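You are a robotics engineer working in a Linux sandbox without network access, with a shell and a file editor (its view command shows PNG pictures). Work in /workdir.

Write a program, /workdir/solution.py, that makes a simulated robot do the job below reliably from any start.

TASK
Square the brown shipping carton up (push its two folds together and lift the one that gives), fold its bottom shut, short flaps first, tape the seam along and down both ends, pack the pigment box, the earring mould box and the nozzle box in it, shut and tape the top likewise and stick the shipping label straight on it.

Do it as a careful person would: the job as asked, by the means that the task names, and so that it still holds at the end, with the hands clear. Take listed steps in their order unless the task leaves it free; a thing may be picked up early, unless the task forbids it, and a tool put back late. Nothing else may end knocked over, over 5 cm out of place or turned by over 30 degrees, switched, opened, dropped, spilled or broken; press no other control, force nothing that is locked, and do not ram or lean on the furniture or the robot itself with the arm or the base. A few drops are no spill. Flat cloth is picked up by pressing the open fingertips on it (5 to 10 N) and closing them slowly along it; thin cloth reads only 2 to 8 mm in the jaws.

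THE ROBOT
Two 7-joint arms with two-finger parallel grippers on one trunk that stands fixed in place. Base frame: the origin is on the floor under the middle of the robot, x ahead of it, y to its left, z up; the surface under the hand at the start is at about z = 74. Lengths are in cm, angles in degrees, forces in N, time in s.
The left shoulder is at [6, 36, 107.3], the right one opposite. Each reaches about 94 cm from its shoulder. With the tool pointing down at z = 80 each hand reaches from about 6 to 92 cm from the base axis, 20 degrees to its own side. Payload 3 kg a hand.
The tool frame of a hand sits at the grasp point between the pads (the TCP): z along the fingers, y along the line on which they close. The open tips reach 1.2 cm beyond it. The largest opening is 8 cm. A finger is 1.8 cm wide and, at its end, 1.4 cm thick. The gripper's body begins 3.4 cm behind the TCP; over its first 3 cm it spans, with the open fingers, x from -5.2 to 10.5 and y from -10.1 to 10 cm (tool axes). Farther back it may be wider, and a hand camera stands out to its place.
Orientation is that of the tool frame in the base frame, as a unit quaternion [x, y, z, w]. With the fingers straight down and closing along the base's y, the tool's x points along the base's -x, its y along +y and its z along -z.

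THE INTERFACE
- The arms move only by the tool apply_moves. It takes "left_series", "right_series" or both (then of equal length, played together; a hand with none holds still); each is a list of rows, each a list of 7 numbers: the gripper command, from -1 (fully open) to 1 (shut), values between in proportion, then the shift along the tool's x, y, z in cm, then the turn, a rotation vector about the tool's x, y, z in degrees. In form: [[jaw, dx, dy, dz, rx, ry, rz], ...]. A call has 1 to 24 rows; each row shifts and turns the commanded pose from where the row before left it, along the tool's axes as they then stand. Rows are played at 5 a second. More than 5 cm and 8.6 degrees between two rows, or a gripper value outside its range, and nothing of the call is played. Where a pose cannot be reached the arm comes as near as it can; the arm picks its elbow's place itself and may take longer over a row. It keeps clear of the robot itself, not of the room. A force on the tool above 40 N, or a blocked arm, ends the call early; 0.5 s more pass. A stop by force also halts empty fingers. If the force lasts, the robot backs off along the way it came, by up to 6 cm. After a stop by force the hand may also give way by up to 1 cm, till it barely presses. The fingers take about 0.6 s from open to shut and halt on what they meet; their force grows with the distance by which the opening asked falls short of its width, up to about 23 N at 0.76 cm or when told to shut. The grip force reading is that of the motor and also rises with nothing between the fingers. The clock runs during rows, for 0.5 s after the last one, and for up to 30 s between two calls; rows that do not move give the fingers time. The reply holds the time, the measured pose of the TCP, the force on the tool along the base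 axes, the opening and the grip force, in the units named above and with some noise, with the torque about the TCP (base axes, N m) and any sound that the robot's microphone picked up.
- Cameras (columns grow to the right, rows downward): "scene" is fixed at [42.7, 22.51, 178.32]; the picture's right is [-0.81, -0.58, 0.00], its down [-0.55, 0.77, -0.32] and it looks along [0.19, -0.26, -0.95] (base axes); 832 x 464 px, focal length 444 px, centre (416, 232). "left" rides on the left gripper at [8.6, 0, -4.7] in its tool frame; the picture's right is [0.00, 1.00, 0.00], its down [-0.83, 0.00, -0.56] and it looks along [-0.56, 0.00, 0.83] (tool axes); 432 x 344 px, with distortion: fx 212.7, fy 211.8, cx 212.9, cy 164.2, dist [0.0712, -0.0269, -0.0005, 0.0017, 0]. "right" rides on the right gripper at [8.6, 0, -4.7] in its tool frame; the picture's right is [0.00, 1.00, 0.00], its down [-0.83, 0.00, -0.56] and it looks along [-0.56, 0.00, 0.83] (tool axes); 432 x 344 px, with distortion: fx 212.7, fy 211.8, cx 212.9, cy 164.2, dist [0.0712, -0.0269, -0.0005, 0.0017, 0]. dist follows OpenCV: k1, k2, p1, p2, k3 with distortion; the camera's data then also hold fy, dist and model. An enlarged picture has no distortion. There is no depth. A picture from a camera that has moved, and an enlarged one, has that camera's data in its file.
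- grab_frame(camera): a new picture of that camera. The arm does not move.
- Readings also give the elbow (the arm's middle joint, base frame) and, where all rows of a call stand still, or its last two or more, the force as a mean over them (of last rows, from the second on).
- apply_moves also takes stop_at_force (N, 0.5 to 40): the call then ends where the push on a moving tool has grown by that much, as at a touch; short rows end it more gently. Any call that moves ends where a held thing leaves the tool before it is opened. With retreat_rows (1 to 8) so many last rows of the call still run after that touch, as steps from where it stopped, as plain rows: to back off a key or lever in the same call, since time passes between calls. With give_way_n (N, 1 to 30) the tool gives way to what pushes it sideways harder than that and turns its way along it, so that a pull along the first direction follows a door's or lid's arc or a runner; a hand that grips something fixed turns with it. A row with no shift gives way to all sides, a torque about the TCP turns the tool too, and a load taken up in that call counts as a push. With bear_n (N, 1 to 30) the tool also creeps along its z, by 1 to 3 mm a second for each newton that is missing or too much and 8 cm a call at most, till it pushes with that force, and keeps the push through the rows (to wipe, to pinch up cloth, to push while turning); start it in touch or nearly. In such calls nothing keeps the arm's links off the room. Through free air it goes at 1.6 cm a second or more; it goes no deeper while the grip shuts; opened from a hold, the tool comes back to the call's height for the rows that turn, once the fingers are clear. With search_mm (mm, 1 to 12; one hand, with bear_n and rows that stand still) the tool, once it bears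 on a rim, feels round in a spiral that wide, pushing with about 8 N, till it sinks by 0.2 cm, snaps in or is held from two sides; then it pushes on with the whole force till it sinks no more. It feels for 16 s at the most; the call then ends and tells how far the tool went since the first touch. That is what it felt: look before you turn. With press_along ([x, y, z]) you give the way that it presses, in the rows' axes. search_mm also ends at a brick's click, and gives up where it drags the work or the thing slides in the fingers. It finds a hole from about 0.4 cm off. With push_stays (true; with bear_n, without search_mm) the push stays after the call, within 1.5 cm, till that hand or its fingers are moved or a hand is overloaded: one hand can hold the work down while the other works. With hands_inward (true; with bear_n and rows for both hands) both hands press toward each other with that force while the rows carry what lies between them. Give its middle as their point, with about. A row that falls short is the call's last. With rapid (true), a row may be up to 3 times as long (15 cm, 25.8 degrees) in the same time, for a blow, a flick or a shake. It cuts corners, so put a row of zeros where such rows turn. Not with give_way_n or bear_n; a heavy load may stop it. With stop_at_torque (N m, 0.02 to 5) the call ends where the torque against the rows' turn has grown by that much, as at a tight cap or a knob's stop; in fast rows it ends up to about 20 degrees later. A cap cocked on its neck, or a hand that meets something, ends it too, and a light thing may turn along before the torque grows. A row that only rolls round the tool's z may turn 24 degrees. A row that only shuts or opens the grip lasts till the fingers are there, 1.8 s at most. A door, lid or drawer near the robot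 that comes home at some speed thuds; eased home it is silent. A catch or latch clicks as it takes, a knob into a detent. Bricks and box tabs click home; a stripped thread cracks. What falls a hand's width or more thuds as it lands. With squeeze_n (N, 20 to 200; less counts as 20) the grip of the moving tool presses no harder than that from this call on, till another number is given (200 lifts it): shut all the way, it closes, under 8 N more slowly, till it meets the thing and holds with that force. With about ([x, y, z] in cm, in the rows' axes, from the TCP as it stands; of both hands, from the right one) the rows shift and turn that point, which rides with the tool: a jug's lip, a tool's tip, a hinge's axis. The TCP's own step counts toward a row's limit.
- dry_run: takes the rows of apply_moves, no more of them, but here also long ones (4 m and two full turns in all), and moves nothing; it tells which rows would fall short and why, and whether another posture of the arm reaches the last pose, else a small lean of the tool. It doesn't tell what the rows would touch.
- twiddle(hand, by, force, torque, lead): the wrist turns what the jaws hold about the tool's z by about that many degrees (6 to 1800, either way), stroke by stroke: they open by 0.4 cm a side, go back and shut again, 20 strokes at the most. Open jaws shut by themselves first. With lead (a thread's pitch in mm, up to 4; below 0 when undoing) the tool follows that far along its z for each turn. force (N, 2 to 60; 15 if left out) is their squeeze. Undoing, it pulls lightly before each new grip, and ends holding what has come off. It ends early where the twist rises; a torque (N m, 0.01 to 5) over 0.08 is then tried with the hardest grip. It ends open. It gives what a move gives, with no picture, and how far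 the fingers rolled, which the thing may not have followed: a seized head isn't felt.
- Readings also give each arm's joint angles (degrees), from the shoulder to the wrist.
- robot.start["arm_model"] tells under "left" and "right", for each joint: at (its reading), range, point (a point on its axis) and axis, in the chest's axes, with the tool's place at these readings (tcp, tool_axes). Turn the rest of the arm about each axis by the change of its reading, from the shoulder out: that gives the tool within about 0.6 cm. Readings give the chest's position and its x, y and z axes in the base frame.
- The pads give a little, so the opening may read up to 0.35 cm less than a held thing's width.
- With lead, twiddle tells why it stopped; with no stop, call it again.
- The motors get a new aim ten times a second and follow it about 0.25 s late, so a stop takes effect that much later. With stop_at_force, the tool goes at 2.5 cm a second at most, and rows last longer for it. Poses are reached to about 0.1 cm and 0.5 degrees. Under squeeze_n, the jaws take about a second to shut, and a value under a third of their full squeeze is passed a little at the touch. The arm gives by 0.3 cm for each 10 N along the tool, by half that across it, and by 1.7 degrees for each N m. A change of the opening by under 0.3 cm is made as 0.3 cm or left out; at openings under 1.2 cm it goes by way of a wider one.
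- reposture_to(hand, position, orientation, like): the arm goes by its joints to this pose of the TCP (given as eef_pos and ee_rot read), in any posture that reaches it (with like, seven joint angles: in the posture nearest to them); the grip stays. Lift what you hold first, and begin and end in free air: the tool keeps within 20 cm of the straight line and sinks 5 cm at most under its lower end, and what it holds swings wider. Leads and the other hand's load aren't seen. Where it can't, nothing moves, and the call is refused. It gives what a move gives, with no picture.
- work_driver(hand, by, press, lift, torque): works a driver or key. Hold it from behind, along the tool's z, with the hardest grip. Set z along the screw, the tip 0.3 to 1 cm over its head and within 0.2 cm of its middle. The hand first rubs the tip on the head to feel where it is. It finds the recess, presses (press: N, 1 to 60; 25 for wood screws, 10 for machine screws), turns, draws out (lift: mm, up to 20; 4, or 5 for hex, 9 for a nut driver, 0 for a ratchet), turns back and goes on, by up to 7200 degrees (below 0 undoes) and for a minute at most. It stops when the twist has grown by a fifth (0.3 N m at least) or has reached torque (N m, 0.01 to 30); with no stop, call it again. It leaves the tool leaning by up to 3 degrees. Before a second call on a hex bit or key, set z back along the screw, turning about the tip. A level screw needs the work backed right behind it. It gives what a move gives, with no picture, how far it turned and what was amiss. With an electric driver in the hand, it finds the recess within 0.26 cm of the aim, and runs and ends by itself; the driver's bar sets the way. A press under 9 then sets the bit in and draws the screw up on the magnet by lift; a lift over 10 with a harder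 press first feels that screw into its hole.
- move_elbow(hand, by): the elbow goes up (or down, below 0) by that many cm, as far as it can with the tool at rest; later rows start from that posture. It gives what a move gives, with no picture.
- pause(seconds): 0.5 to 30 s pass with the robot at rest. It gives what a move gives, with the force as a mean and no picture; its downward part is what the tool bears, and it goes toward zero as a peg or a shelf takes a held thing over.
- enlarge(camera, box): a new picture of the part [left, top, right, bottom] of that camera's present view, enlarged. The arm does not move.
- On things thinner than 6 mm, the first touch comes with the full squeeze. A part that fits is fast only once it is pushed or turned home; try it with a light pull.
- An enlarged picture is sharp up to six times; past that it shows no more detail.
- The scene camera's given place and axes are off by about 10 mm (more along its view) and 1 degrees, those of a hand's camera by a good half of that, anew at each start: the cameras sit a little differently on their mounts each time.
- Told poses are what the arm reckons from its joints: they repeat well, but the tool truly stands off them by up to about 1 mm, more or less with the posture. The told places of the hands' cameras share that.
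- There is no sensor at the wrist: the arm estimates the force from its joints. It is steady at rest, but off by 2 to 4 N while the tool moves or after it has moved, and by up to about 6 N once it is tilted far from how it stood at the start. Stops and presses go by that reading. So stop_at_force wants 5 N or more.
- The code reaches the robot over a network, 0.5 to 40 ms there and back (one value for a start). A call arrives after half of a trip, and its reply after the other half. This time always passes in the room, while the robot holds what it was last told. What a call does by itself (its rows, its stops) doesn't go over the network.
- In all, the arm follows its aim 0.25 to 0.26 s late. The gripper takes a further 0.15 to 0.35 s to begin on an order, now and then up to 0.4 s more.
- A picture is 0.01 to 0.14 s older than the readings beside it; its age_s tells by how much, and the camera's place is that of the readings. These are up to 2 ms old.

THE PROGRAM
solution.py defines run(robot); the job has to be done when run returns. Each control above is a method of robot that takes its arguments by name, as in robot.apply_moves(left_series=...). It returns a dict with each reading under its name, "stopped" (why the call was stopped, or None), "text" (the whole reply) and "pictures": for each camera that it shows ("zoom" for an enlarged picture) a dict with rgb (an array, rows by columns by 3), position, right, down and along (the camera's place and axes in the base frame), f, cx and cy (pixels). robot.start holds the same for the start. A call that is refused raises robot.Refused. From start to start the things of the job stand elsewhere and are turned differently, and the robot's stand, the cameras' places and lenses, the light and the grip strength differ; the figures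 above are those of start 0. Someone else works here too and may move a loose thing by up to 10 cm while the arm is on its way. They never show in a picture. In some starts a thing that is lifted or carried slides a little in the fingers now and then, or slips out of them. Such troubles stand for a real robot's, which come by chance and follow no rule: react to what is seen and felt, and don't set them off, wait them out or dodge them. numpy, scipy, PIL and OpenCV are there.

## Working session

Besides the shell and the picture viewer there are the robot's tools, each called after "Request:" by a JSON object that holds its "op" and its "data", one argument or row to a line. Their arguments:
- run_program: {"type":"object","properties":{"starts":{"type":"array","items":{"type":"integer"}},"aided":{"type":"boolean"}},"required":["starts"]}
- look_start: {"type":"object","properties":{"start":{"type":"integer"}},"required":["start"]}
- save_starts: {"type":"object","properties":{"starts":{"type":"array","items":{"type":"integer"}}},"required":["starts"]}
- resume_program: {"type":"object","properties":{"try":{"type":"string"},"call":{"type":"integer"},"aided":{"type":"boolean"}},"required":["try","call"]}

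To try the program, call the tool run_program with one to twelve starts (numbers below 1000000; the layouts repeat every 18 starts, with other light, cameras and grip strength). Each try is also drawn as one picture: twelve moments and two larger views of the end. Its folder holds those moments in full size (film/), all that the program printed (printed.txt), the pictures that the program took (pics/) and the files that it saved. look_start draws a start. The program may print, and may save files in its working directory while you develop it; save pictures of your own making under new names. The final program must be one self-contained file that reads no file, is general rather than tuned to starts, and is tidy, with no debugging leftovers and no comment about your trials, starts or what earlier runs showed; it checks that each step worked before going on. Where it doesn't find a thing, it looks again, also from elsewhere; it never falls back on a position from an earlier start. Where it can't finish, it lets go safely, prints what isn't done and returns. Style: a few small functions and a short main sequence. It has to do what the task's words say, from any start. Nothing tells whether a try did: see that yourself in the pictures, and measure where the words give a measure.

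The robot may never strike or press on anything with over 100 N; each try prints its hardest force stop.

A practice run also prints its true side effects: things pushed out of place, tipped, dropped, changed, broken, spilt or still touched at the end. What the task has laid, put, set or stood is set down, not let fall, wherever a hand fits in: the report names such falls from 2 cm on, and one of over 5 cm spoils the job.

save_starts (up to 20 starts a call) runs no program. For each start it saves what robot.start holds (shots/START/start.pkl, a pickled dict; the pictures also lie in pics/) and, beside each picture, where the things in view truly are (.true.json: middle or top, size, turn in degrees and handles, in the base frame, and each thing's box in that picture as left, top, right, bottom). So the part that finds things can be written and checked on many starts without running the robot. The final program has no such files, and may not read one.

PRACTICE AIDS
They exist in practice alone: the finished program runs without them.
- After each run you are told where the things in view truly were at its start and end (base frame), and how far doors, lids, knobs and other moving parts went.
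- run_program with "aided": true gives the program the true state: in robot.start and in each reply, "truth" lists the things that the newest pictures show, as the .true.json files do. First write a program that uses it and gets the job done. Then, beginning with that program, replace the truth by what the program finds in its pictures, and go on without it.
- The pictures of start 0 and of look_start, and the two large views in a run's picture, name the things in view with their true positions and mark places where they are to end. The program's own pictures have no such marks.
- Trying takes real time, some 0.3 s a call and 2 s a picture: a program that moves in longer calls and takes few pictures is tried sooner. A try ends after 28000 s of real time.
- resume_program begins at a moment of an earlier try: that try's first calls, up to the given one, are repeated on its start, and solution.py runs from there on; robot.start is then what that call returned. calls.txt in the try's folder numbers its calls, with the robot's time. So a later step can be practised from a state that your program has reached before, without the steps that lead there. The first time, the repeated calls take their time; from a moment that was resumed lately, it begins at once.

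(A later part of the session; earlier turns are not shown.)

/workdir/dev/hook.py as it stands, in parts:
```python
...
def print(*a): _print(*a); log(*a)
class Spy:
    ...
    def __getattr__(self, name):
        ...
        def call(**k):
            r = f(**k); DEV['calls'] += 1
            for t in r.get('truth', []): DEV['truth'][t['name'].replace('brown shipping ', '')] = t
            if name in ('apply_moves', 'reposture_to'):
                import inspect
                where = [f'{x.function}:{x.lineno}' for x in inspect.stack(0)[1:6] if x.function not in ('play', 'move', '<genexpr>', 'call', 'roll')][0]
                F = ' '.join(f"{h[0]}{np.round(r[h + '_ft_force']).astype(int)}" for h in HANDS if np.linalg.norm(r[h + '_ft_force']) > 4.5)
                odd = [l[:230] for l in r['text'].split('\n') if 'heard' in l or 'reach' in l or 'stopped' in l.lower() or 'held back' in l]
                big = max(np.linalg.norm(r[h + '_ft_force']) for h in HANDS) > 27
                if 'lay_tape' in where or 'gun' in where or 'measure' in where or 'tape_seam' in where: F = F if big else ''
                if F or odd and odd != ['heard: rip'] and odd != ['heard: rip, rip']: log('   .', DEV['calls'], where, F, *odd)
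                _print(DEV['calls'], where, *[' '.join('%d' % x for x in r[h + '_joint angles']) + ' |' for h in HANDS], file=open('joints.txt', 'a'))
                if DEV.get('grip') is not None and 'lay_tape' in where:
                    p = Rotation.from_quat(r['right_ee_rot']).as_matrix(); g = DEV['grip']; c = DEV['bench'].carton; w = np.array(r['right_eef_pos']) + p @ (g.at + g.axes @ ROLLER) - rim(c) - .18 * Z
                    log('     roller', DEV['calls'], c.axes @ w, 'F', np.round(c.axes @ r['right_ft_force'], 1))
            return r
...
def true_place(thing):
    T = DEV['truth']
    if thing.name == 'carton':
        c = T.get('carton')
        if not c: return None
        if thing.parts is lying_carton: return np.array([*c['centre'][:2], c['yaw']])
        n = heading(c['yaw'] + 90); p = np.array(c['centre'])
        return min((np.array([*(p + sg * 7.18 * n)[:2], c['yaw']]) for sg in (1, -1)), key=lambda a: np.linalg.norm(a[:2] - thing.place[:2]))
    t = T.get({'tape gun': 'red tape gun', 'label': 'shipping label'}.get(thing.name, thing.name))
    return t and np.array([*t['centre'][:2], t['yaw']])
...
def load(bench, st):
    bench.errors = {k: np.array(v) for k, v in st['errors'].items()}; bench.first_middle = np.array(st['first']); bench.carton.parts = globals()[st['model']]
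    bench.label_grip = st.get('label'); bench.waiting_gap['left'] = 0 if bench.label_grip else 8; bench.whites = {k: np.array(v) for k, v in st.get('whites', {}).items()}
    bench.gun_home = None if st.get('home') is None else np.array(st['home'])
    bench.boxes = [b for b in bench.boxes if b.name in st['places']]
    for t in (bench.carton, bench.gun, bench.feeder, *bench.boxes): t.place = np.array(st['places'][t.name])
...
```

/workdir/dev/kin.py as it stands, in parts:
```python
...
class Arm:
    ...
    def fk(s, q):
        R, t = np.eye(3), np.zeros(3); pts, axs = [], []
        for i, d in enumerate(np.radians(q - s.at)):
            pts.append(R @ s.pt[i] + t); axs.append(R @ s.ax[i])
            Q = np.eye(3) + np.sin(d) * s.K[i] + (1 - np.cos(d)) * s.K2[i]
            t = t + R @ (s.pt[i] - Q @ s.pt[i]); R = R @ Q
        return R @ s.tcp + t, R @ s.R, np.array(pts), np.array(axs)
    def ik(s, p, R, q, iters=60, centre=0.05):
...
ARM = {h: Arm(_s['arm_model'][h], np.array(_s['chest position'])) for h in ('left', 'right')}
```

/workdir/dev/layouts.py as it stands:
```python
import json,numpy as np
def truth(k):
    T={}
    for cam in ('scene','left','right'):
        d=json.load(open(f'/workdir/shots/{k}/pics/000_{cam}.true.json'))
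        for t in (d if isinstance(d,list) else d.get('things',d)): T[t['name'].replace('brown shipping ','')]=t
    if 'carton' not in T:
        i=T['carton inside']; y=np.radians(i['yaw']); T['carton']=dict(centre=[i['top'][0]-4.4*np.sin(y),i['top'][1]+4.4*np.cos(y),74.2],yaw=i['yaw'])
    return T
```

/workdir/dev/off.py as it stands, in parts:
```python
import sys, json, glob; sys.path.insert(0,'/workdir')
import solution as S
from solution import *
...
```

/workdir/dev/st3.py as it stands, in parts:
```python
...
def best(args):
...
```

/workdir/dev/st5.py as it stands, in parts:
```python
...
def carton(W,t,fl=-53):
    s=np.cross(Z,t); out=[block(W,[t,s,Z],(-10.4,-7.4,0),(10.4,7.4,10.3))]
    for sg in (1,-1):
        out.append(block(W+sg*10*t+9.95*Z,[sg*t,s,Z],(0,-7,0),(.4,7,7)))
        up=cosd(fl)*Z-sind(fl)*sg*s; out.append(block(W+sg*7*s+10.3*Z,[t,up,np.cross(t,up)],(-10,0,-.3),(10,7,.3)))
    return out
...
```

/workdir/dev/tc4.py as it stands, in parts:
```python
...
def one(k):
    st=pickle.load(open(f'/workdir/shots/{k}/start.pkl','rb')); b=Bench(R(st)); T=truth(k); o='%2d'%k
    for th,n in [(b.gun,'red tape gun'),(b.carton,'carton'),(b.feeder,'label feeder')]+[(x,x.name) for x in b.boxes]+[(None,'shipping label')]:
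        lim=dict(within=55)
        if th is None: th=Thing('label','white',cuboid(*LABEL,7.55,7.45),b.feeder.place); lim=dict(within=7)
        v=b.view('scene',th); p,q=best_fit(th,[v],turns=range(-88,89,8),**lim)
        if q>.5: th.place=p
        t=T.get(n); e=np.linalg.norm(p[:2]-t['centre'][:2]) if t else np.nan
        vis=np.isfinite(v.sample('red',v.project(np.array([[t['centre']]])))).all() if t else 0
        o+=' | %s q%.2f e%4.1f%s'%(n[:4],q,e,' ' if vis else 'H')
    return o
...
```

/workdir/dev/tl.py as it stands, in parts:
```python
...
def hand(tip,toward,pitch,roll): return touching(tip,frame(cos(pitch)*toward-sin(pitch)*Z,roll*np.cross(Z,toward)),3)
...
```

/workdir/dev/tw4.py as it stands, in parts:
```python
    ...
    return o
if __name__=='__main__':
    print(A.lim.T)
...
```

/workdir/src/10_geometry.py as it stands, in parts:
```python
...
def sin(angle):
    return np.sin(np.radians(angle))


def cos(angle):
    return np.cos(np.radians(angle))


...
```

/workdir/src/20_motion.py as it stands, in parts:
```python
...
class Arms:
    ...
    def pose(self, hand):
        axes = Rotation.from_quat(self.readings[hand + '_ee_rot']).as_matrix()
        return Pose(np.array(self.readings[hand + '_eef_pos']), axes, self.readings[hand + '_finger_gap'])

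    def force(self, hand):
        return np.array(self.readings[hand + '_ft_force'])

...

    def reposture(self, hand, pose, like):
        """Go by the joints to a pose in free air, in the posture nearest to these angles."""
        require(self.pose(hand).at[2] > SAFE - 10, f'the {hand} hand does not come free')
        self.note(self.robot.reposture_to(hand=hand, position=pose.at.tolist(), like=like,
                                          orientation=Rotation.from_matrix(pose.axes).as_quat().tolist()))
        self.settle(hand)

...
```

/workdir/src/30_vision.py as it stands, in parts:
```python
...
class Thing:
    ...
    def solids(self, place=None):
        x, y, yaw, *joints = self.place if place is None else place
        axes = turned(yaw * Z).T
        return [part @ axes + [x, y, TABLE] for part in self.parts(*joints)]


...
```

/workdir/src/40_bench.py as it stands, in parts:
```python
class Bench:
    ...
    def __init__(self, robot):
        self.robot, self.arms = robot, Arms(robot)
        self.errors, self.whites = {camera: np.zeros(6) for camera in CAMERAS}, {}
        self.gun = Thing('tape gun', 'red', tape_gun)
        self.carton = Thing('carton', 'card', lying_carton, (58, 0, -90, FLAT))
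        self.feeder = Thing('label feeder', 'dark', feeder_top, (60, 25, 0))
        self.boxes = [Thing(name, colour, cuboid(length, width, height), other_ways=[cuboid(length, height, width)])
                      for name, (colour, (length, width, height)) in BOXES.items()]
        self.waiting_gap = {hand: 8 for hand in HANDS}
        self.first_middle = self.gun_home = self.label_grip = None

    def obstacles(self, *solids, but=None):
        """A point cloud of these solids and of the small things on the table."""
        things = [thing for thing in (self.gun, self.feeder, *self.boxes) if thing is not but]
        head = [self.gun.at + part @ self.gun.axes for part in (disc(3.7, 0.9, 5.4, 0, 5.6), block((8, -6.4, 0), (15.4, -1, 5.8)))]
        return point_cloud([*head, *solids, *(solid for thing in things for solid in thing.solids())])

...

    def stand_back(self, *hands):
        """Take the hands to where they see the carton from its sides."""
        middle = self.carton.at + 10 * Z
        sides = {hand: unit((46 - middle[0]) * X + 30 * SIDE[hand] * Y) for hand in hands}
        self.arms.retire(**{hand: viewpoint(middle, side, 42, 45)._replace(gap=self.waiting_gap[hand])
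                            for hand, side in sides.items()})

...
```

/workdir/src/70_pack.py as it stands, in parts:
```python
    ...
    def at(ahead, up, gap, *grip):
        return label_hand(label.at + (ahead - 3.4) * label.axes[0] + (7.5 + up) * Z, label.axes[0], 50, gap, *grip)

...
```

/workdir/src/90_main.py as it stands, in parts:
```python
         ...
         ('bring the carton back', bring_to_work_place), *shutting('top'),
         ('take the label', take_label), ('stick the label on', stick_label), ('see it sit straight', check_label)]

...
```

```bash
cd /workdir && cat > dev/ghost.py <<'EOF'
"""kinematic stand-in for the whole program: python3 ghost.py [layouts]; vision is stubbed with the expected places"""
import sys, glob, pickle, inspect, numpy as np, os
from scipy.spatial.transform import Rotation as Rot
from scipy.spatial import cKDTree
from kin import ARM
from layouts import truth
np.set_printoptions(precision=1, suppress=True, linewidth=200)
def grid(lo, hi, d=1.1): return np.stack(np.meshgrid(*[np.linspace(a, b, max(2, int((b - a) / d) + 1)) for a, b in zip(lo, hi)]), -1).reshape(-1, 3)
def shell(lo, hi):
    g = grid(lo, hi); return g[(np.isclose(g, lo) | np.isclose(g, hi)).any(1)]
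BODY = np.vstack([shell((-2.3, -10.1, -10.5), (2.3, 10.1, -3.4)), shell((-5.2, -1.8, -8.1), (-2.9, 1.8, -4.7)), shell((7.2, -1.8, -8.7), (10.8, 1.8, -5.1)), shell((2, -1.5, -10), (7.2, 1.5, -8))] +
                 [np.array([[4.6 * np.cos(a), 4.6 * np.sin(a), z] for a in np.arange(0, 6.28, .3)]) for z in np.arange(-26, -10, 1.3)])
FING = grid((-.9, 0, -3.4), (.9, 1.5, 1.2), .9)
def body(p, R, gap): return p + np.vstack([BODY, FING + [0, gap / 2, 0], -(FING + [0, gap / 2, 0]) * [1, 1, -1]]) @ R.T
def links(h, q):
    pts = ARM[h].fk(q)[2]
    return np.vstack([np.linspace(pts[1], pts[3], 6), np.linspace(pts[3], pts[5], 10)]), np.array([7] * 6 + [6.5] * 3 + [5.5] * 7)
class Fake:
    class Refused(Exception): pass
    def __init__(s, k):
        st = pickle.load(open(f'/workdir/shots/{k}/start.pkl', 'rb'))
        s.q = {h: np.array(st[h + '_joint angles']) for h in ARM}; s.aim = {h: ARM[h].fk(s.q[h])[:2] for h in ARM}; s.at = dict(s.aim); s.jaw = {h: -1 for h in ARM}
        s.text = ''; s.start = dict(st, **s.reply()); s.notes = {}; s.step = 0; s.calls = 0; s.things = None; s.rows = 0
    def reply(s):
        r = dict(text=s.text + '\nheard: rip', stopped=None, time_s=0, pictures={}); s.text = ''
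        for h in ARM:
            p, R = s.at[h]; r.update({h + '_eef_pos': p, h + '_ee_rot': Rot.from_matrix(R).as_quat(), h + '_ft_force': np.zeros(3), h + '_finger_gap': max(2.2, 4 * (1 - s.jaw[h])), h + '_joint angles': s.q[h], h + '_elbow': ARM[h].fk(s.q[h])[2][3]})
        return r
    def note(s, kind, value, more=''):
        key = (s.step, s.where, kind)
        if key not in s.notes or value < s.notes[key][0]: s.notes[key] = value, more
    def check(s, moved):
        B = {h: body(*s.at[h], 4 * (1 - s.jaw[h])) for h in ARM}; L = {h: links(h, s.q[h]) for h in ARM}
        if np.linalg.norm(s.at['left'][0] - s.at['right'][0]) < 55:
            d = cKDTree(B['left']).query(B['right'], distance_upper_bound=4)[0].min()
            if d < 2.5: s.note('HANDS', d)
            d = min(min((np.linalg.norm(B[a][::3, None] - L[b][0], axis=2) - L[b][1]).min() for a, b in (('left', 'right'), ('right', 'left'))), (np.linalg.norm(L['left'][0][:, None] - L['right'][0], axis=2) - L['left'][1][:, None] - L['right'][1]).min())
            if d < 1.5: s.note('links', d)
        for h in moved:
            m = np.minimum(s.q[h] - ARM[h].lim[:, 0], ARM[h].lim[:, 1] - s.q[h])
            if m.min() < 3: s.note(f'limit {h[0]}{m.argmin() + 1}', m.min())
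            d = min((np.linalg.norm(B[h][:, :2] - [12, 0], axis=1) - 3).min(), (np.linalg.norm(L[h][0][:, :2] - [12, 0], axis=1) - 3 - L[h][1]).min())
            if d < 1: s.note('pole ' + h[0], d)
            d = (L[h][0][:, 2] - L[h][1]).min() - 74
            if d < 6: s.note('low ' + h[0], d)
            if B[h][:, 2].min() < 102 and s.things:
                for name, tree in s.things():
                    d = tree.query(B[h], distance_upper_bound=2)[0].min()
                    if d < 0.9: s.note(f'{h[0]}~{name}', d)
    def here(s):
        f = sys._getframe(2)
        while f.f_code.co_name in ('play', 'move', '<genexpr>', 'roll', 'rise', 'travel', 'retire', 'reposture', 'grip', 'stand_back', 'park'): 
            last = f.f_code.co_name; f = f.f_back
        s.where = f'{f.f_code.co_name}:{f.f_lineno}' + ('' if f.f_code.co_name != 'watch' else f'<{f.f_back.f_code.co_name}'); s.calls += 1
    def apply_moves(s, left_series=None, right_series=None, **kw):
        ser = {h: v for h, v in (('left', left_series), ('right', right_series)) if v is not None}; s.here()
        for i in range(len(next(iter(ser.values())))):
            moved = []; s.rows += 1
            for h, rows in ser.items():
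                r = rows[i]; p, R = s.aim[h]; s.jaw[h] = r[0]
                assert np.linalg.norm(r[1:4]) < 5.01 and np.linalg.norm(r[4:]) < 8.61, r
                if np.abs(r[1:]).max() < 1e-6: continue
                s.aim[h] = s.at[h] = p + R @ r[1:4], R @ Rot.from_rotvec(r[4:], degrees=True).as_matrix(); moved.append(h)
                s.q[h], e = ARM[h].ik(*s.aim[h], s.q[h], iters=25)
                if e > 0.012: s.note('SHORT ' + h[0], -30 * e, s.q[h].round().astype(int))
            if moved: s.check(moved)
        return s.reply()
    def reposture_to(s, hand, position, orientation, like=None):
        s.here(); s.aim[hand] = s.at[hand] = np.array(position), Rot.from_quat(orientation).as_matrix(); rng = np.random.default_rng(0); best = []
        for k in range(12):
            q, e = ARM[hand].ik(*s.aim[hand], np.array(like) + rng.normal(size=7) * 12 * k, iters=80, centre=0.01); best.append((e > 0.003, np.linalg.norm(q - like), q, e))
            if e < 0.003 and (k == 0 or k > 5): break
        bad, _, q, e = min(best, key=lambda b: b[:2])
        if bad: s.note('REFUSED ' + hand[0], -30 * e)
        if np.abs(q - like).max() > 110: s.note('odd ' + hand[0], 0, q.round().astype(int))
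        s.q[hand] = q; s.check([hand]); return s.reply()
    def pause(s, seconds): return s.reply()
def one(k, T=None, last=99, patch=None):
    ns = {}; exec(compile(''.join(open(f).read() for f in sorted(glob.glob('/workdir/src/[0-9]*.py'))), 'solution', 'exec'), ns); f = Fake(k % 18); T = T or truth(k)
    b = ns['Bench'](f); seen = set(); info = []
    if 'label feeder' not in T:
        l = T['shipping label']; T['label feeder'] = dict(centre=np.array(l['centre']) + 3.6 * ns['heading'](l['yaw'] + 90), yaw=l['yaw'])
    def locate(thing, views, expected=None, within=0, **kw):
        if expected is not None: thing.place = expected.copy()
        elif thing.name not in seen and thing.name != 'label':
            t = T[{'tape gun': 'red tape gun'}.get(thing.name, thing.name)]; thing.place[:3] = *t['centre'][:2], t['yaw'] + 90 * (thing.name == 'label feeder'); seen.add(thing.name)
        return within != 1
    def require(ok, why):
        if not ok and 'tape' not in why and 'roller' not in why: f.note('REQUIRE ' + why, 0)
    ns['Bench'].view = lambda *a: None
    ns.update(locate=locate, require=require, search=lambda t, v, g, *a: g, mount_errors=lambda *a: b.errors, seen_inside=lambda b, box, cam: cam != 'scene', fit=lambda v, c, s, start, sp: (start, 1))
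    if patch: patch(ns)
    cache = {}
    def things():
        out = []
        for t in (b.gun, b.feeder, *b.boxes):
            if t.name not in seen or (t is b.gun and 'tape' in title) or t.name in title or (t is b.feeder and 'take the label' in title): continue
            if t.name not in cache:
                S = t.solids() + ([b.gun.at + p @ b.gun.axes for p in (ns['disc'](3.7, 0.9, 5.4, 0, 5.6), ns['block']((8, -6.4, 0), (15.4, -1, 5.8)))] if t is b.gun else [])
                if t is b.feeder: S = [t.at + ns['block']((-4.8, -5.9, 0), (5.25, 5.9, 7.5)) @ t.axes, t.at + ns['block']((-8.7, -3, 7.4), (0, 3, 7.5)) @ t.axes]
                cache[t.name] = ns['point_cloud'](S)
            out.append((t.name[:4], cache[t.name]))
        return out
    f.things = things
    for f.step, (title, step, *args) in enumerate(ns['STEPS'][:last]):
        step(b, *args); p = b.carton.place[:3].round().astype(int).tolist()
        if not info or info[-1][1] != p: info.append((f.step, p))
    out = [f'== {k} calls {f.calls} rows {f.rows} ' + ' '.join(f'{i}:{p}' for i, p in info).replace(', ', ',')]; by = {}
    for (i, where, kind), (v, more) in f.notes.items(): by.setdefault((i, where), []).append(f'{kind} {v:.1f} {more}'.strip())
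    return '\n'.join(out + [f'   {i} {where}: ' + '; '.join(x) for (i, where), x in by.items()])
if __name__ == '__main__':
    from multiprocessing import Pool
    for text in Pool(2).imap(one, [int(a) for a in sys.argv[1:]] or range(18)): print(text, flush=True)
EOF
cd dev && export OMP_NUM_THREADS=1 && time python3 ghost.py 0 1 3 2
```

```text
== 0 calls 344 rows 2707 0:[59,-2,-77] 1:[62,-13,-77] 2:[59,-17,90] 3:[59,-17,21] 8:[58,-17,21] 12:[58,-29,21] 15:[59,-17,21] 19:[58,-17,21]
   2 watch:621<stand_on_top_flaps: limit l7 1.0; limit r7 1.0; SHORT l -46.7 [ 56  29 -18  58 163 -32 118]; SHORT r -62.7 [-111  -98   50  130   84  131  118]; limit l5 1.0; pole r -2.4; limit r2 1.0
   7 push:850: HANDS 1.9
   15 bring:769: HANDS 1.6
   15 watch:621<bring: HANDS 0.2
   18 push:850: HANDS 1.9
   22 bend_left_wrist:1102: odd l 0.0 [  33   26   32   96  -73   75 -156]
== 1 calls 333 rows 2634 0:[36,-17,-73] 1:[39,-29,-73] 2:[44,-22,90] 3:[44,-22,35] 8:[43,-22,35] 15:[45,-22,34] 19:[44,-22,34]
   0 lookout:596: pole l -0.5; SHORT r -1.8 [  2 -64  21 173  20  70 -17]; limit r4 1.0
   0 survey:641: pole l -0.7
   2 face_each_other:703: odd l 0.0 [157  50 -98 145 158  50  37]; pole l -2.8
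   2 face_each_other:704: limit l5 1.0; pole l -3.3; SHORT l -2.7 [104  12 -45 140 163  49 -11]
   2 flip:714: SHORT l -3.6 [ 69  19 -11 138 163  56 -18]; limit l5 1.0
   2 flip:715: limit l5 1.0
   2 flip:716: limit l5 1.0; SHORT l -3.0 [ -3  38  60 132 163  44 -52]
   2 watch:621<stand_on_top_flaps: limit r7 1.0; SHORT r -39.9 [-125  -98   44  134   78  141  118]; limit l6 1.0; SHORT l -35.8 [ 28  24  24  69 163 -32 118]; limit l5 1.0; limit r2 1.0
   5 fold_short_flap:820: HANDS 1.0
   7 push:850: HANDS 1.9
   8 take_gun:898: pole r -2.9
   8 take_gun:901: pole r -6.1
   8 take_gun:902: pole r -7.8
   8 tape_seam:983: pole r -7.2
   8 tape_seam:984: pole r -2.6
   8 lay_tape:951: pole l -0.6
   8 lay_gun_down:911: pole r -7.4
   8 lay_gun_down:912: pole r -6.9
   8 watch:621<tape_seam: pole r -8.0
   10 face_each_other:703: limit l5 1.0; pole l -5.1
   10 face_each_other:704: SHORT l -7.0 [ -31  -71   99  141  163   43 -105]; limit l5 1.0; pole l -6.4
   10 flip:714: SHORT l -14.6 [ -60  -44  125  137  163   53 -147]; limit l5 1.0; pole l -7.0
   10 flip:715: SHORT l -14.1 [ -68  -38  131  136  163   54 -154]; limit l5 1.0; pole l -3.5
   10 flip:716: SHORT l -19.7 [-79 -24 142 140 163  61 -47]; limit l5 1.0; pole l -7.3
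   10 flip:717: SHORT l -14.7 [-88 -39 150 132 163  60  17]; limit l5 1.0; pole l -1.7
   10 flip:718: SHORT l -14.8 [-88 -38 150 134 163  61  17]; limit l5 1.0; pole l -1.5
   10 flip:719: SHORT l -14.9 [-88 -37 151 137 163  63  16]; limit l5 1.0; pole l -5.7
   10 watch:621<turn_over: limit l5 1.0; pole l -7.9; SHORT l -46.9 [-132  -20  163   65  163  -32  111]; limit l6 1.0; limit l3 1.0
   12 take_box:1045: SHORT r -3.0 [ 45  16 -17  98 -17  79 118]; limit r7 1.0; pole r -0.2
   12 take_box:1048: pole r -2.4
   12 take_box:1049: pole r -2.7
   12 lower_into:1061: pole r -3.5; limit r7 1.0; SHORT r -5.1 [ 155   39 -139  147   26   67 -208]
   12 lower_into:1064: SHORT r -4.9 [ 155   35 -136  152   28   58 -208]; limit r7 1.0
   16 fold_short_flap:820: HANDS 1.4
   18 push:850: HANDS 1.9
   19 take_gun:898: pole r -2.9
   19 take_gun:901: pole r -6.1
   19 take_gun:902: pole r -7.8
   19 tape_seam:983: pole r -7.2
   19 tape_seam:984: pole r -2.8
   19 lay_tape:951: links 0.9
   19 lay_tape:953: links -5.9
   19 lay_tape:955: links -5.4
   19 lay_tape:956: links -2.7
   19 lay_gun_down:911: pole r -7.5
   19 lay_gun_down:912: pole r -6.9
   19 watch:621<tape_seam: pole r -8.0
   22 bend_left_wrist:1102: odd l 0.0 [ 24   8  24 122 109  37 109]
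   22 stick_label:1154: limit r4 1.0; HANDS 1.6
   22 stick_label:1155: HANDS 1.1
   22 stick_label:1158: HANDS 1.7
   23 watch:621<check_label: SHORT l -72.4 [-163   32  163  173   41   15  118]; limit l7 1.0; limit l3 1.0; limit l1 1.0
== 3 calls 342 rows 2727 0:[64,-24,-89] 1:[64,-27,-89] 2:[61,-30,90] 3:[61,-30,5] 8:[60,-31,5] 13:[61,-40,5] 15:[61,-20,15] 19:[60,-21,15]
   2 flip:717: l~pigm 0.6
   2 flip:718: l~pigm 0.4
   2 flip:719: l~pigm 0.2
   2 watch:621<stand_on_top_flaps: limit l7 1.0; limit r7 1.0; SHORT l -54.1 [ 67  41 -20  42 158 -32 118]; SHORT r -56.9 [  48   97 -127  122   84  133  118]; limit l5 1.0; limit l6 1.0
   7 push:850: SHORT l -4.9 [ 34  80  32  19   0  77 -81]; HANDS 1.9
   7 fold_long_flaps:864: SHORT l -5.0 [ 34  79  29  19   1  78 -81]
   8 measure_grip:920: SHORT l -9.3 [ 17  54  41  24  -5  86 -53]
   15 bring:769: HANDS 0.1; links -2.9
   15 watch:621<bring: HANDS 0.1; links -4.8
   18 push:850: HANDS 1.9
   22 bend_left_wrist:1102: HANDS 1.7
   22 stick_label:1151: HANDS 1.4
   22 stick_label:1154: HANDS 1.9
   22 stick_label:1155: HANDS 1.9
   22 stick_label:1158: HANDS 2.5
== 2 calls 355 rows 2732 0:[53,-8,-101] 1:[51,-19,-101] 2:[57,-14,90] 3:[57,-14,26] 8:[56,-15,26] 12:[53,-14,26] 14:[49,-14,26] 15:[59,-16,21] 19:[58,-17,21]
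   1 square_up:679: l~tape 0.5
   1 square_up:680: l~tape 0.6
   2 watch:621<stand_on_top_flaps: limit l7 1.0; limit r7 1.0; SHORT l -41.8 [ 47  23  -9  68 163 -32 118]; SHORT r -62.1 [-108  -98   49  132   84  131  118]; limit l5 1.0; pole r -3.6; limit r2 1.0
   7 push:850: HANDS 1.9
   10 watch:621<turn_over: limit l5 1.0; SHORT l -43.6 [-128  -23  163   66  163  -32  118]; limit l3 1.0
   18 push:850: HANDS 1.9
   22 bend_left_wrist:1102: odd l 0.0 [  29   17   29  108  -80   54 -151]
real	0m37.322s
user	1m9.677s
sys	0m0.137s
```

```bash
cd /workdir && grep -rhoi ".\{60\}\(pole\|mast\|post\).\{60\}" runs/*/printed.txt | sort | uniq -c | sort -rn | head -5; grep -rho "(row [0-9]*: [^;]*;" runs/*/printed.txt | sed 's/row [0-9]*: //' | sort | uniq -c | sort -rn | head -20; python3 -c "
import json
for k in range(18): d=json.load(open(f'shots/{k}/pics/000_scene.json')); print(k, d.get('position'), end='; ')"
```

```text
      1 the robot's body; short by 0.5 cm and 0.0 degrees; no clear posture reaches the last pose from here; it does with the tool t
     17 (the arm would meet the other arm;
     10 (the arm is stretched;
      9 (the arm would meet the robot's body;
      6 (joint 5, 6 at its end (1 is at the shoulder);
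      3 (joint 5 at its end (1 is at the shoulder);
      2 (joint 7 at its end (1 is at the shoulder);
      2 (joint 4 at its end (1 is at the shoulder);
      1 (joint 6, 7 at its end (1 is at the shoulder);
      1 (joint 5, 7 at its end (1 is at the shoulder);
      1 (joint 2, 5 at its end (1 is at the shoulder);
0 [42.7, 22.51, 178.32]; 1 [9.96, -4.7, 173.86]; 2 [29.56, 18.13, 177.37]; 3 [37.72, 10.04, 172.58]; 4 [41.27, 4.6, 181.07]; 5 [28.49, 4.73, 178.55]; 6 [54.23, -12.03, 181.39]; 7 [27.4, -0.73, 211.42]; 8 [45.64, -16.0, 175.11]; 9 [32.62, 9.82, 172.23]; 10 [16.98, 14.3, 209.01]; 11 [40.78, 6.19, 180.75]; 12 [37.56, 8.08, 176.73]; 13 [38.49, -8.69, 180.66]; 14 [39.16, -1.03, 178.86]; 15 [27.07, 3.84, 208.13]; 16 [40.31, 11.49, 179.3]; 17 [34.1, 12.3, 180.27]; 
```

View /workdir/shots/17/pics/000_scene.png

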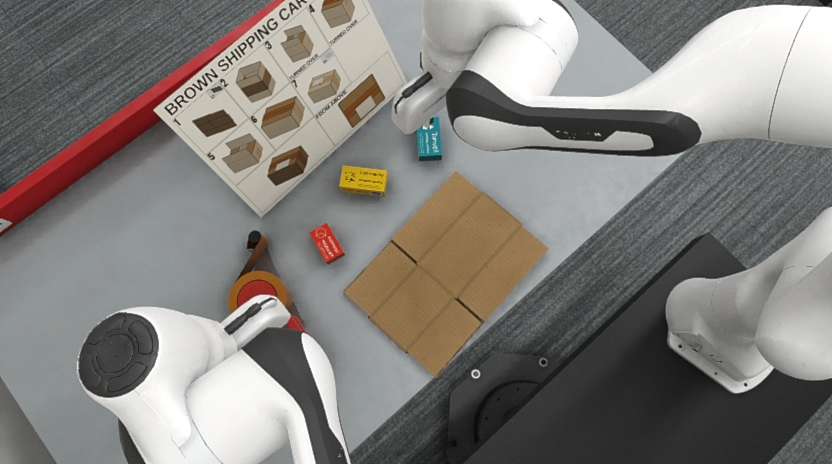

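```bash
cd /workdir && python3 - <<'EOF'
import glob, json, numpy as np, cv2
best=[]
for f in glob.glob('runs/0[4-8]*/pics/*_left.json')+glob.glob('runs/0[4-8]*/pics/*_right.json'):
    d=json.load(open(f))
    if 'position' not in d: continue
    v=np.array([12,0,100])-d['position']; v/=np.linalg.norm(v)
    best.append((v@d['along'],f))
best.sort(reverse=True); print(best[:8])
ims=[cv2.imread(f.replace('.json','.png')) for _,f in best[:40:8]][:3]
cv2.imwrite('/tmp/a.png',np.hstack(ims))
EOF
grep -rh -B1 "robot's body" runs/*/printed.txt | cut -c1-260 | head -30
```

```text
[(np.float64(0.8033493203495594), 'runs/083_start1/pics/101_right.json'), (np.float64(0.8020866417973745), 'runs/083_start1/pics/066_right.json'), (np.float64(0.8011833687070682), 'runs/083_start1/pics/084_right.json'), (np.float64(0.7893823829007159), 'runs/071_start4/pics/257_right.json'), (np.float64(0.7842690549248545), 'runs/079_start2/pics/244_right.json'), (np.float64(0.7609006999661769), 'runs/080_start2/pics/339_right.json'), (np.float64(0.7379885706059166), 'runs/083_start0/pics/244_right.json'), (np.float64(0.7363784651022673), 'runs/079_start7/pics/244_right.json')]
over(45, 35, 125, -50) 4 3: right hand would fall short: row 6, 7 (row 6: the arm is stretched; short by 0.2 cm and 9.0 degrees; no clear  || 5: right hand would fall short: row 7 (row 7: the arm is stretched; short by 3.7 cm and 0.0 degrees; no clear pos || 6
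over(45, 125, 35, -50) 4 1: left hand would fall short: row 7 (row 7: the arm would meet the robot's body; short by 11.0 cm and 2.0 degree || 3: right hand would fall short: row 2, 3, 4 (row 2: the arm is stretched; short by 3.3 cm and 10.0 degrees; anoth || 6
tape(40, 17.5) 14 1: left hand would fall short: row 5, 6, 7, 8 (row 5: the arm would meet the robot's body; short by 12.4 cm and 1 || 2: left hand would fall short: row 5, 6, 7 (row 5: the arm would meet the robot's body; short by 1.0 cm and 1.0 d || 3: left 
tape(40, 11) 17 0: left hand would fall short: row 6 (row 6: the arm would meet the robot's body; short by 6.9 cm and 0.0 degrees || 1: left hand would fall short: row 5, 6, 7, 8 (row 5: the arm would meet the robot's body; short by 16.8 cm and 2 || 2: left ha
tape(25, 11) 18 0: left hand would fall short: row 6, 7, 9, 10 (row 6: the arm would meet the robot's body; short by 8.0 cm and 0 || 1: left hand would fall short: row 5, 6, 7, 8 (row 5: the arm would meet the other arm; short by 13.3 cm and 18.0 || 2: left ha
--
 BBF=90 BTF=1 BW=91 FBF=90 FTF=1 LBF=90 LW=89 RBF=90 RW=89 | c ([59.4, -2.9, 86.1], -165.0, 90) | in None
  >> left hand out of reach, approached as far as the arm can: row 1 (row 1: the arm would meet the robot's body; short by 3.0 cm and 0.0 degrees)
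--
135 10.9 18 0:9,9B 1:8,8B 2:9,9B 3:9,9J 4:9,9J 5:9,9J 6:9,9J 7:9,9B 8:9,9B 9:9,9J 10:9,9J 11:9,9B 12:10,10J 13:9,9J 14:9,9J 15:9,9B 16:9,9J 17:9,9B
right hand would fall short: row 9, 10, 11, 12 (row 9: the arm would meet the robot's body; short by 11.9 cm and 32.0 degrees; another posture of the arm reaches the last pose)
--
right hand would fall short: row 14, 15, 16, 17, 18 (row 14: joint 4 at its end (1 is at the shoulder); short by 9.4 cm and 10.0 degrees; no clear posture reaches the last pose from here)
right hand would fall short: row 14, 15, 16, 17, 18 (row 14: the arm would meet the robot's body; short by 0.5 cm and 0.0 degrees; no clear posture reaches the last pose from here; it does with the tool turned by [-12.0, 9.0, 26.0] degrees about the base axes)
--
17.55 66 -6 R1S   R1S   R1S   R1S   R1S   L4A  
{"the arm would meet the robot's body", 'joint 5 at its end (1 is at the shoulder)', 'joint 2, 5 at its end (1 is at the shoulder)', 'joint 4, 5 at its end (1 is at the shoulder)', 'the arm would meet the other arm', 'joint 4 at its end (1 is at the shoulder)'
```

View /tmp/a.png

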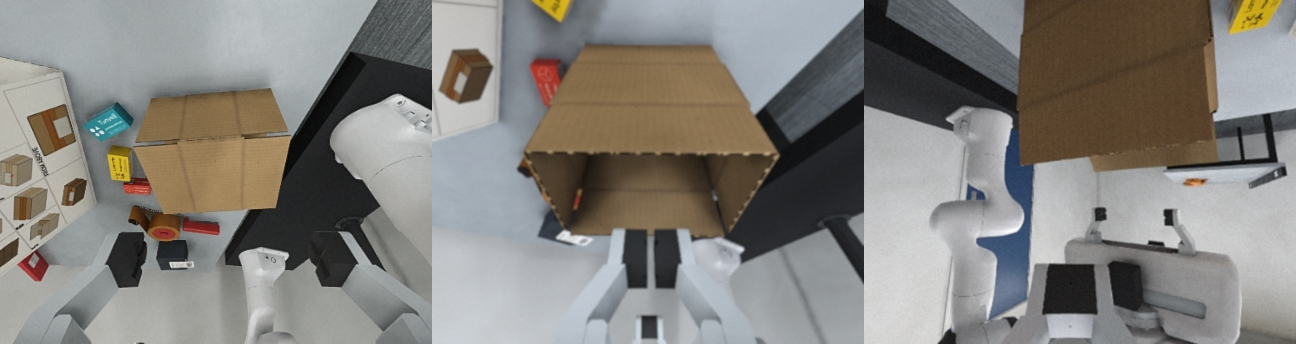

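```bash
cd /workdir && python3 - <<'EOF'
import json, numpy as np, cv2
ims=[]
for f in ('runs/083_start1/pics/101_right','runs/071_start4/pics/257_right','runs/083_start0/pics/244_right'):
    d=json.load(open(f+'.json')); im=cv2.imread(f+'.png'); im=np.clip(im*2.0,0,255).astype(np.uint8)
    K=np.array([[d['f'],0,d['cx']],[0,d['fy'],d['cy']],[0,0,1]]); im=cv2.undistort(im,K,np.array(d['dist']))
    A=np.array([d['right'],d['down'],d['along']])
    for xy,c in (((12,0),(0,0,255)),((0,0),(0,255,0)),((6,36),(255,0,0)),((-12,0),(0,255,255))):
        for z in range(74,130,4):
            l=A@(np.array([*xy,z])-d['position']); p=K@l/l[2]
            if l[2]>0: cv2.circle(im,tuple(np.int32(p[:2])),2,c,-1)
    ims.append(im)
cv2.imwrite('/tmp/a.png',np.hstack(ims))
EOF
```

```text
(no output)
```

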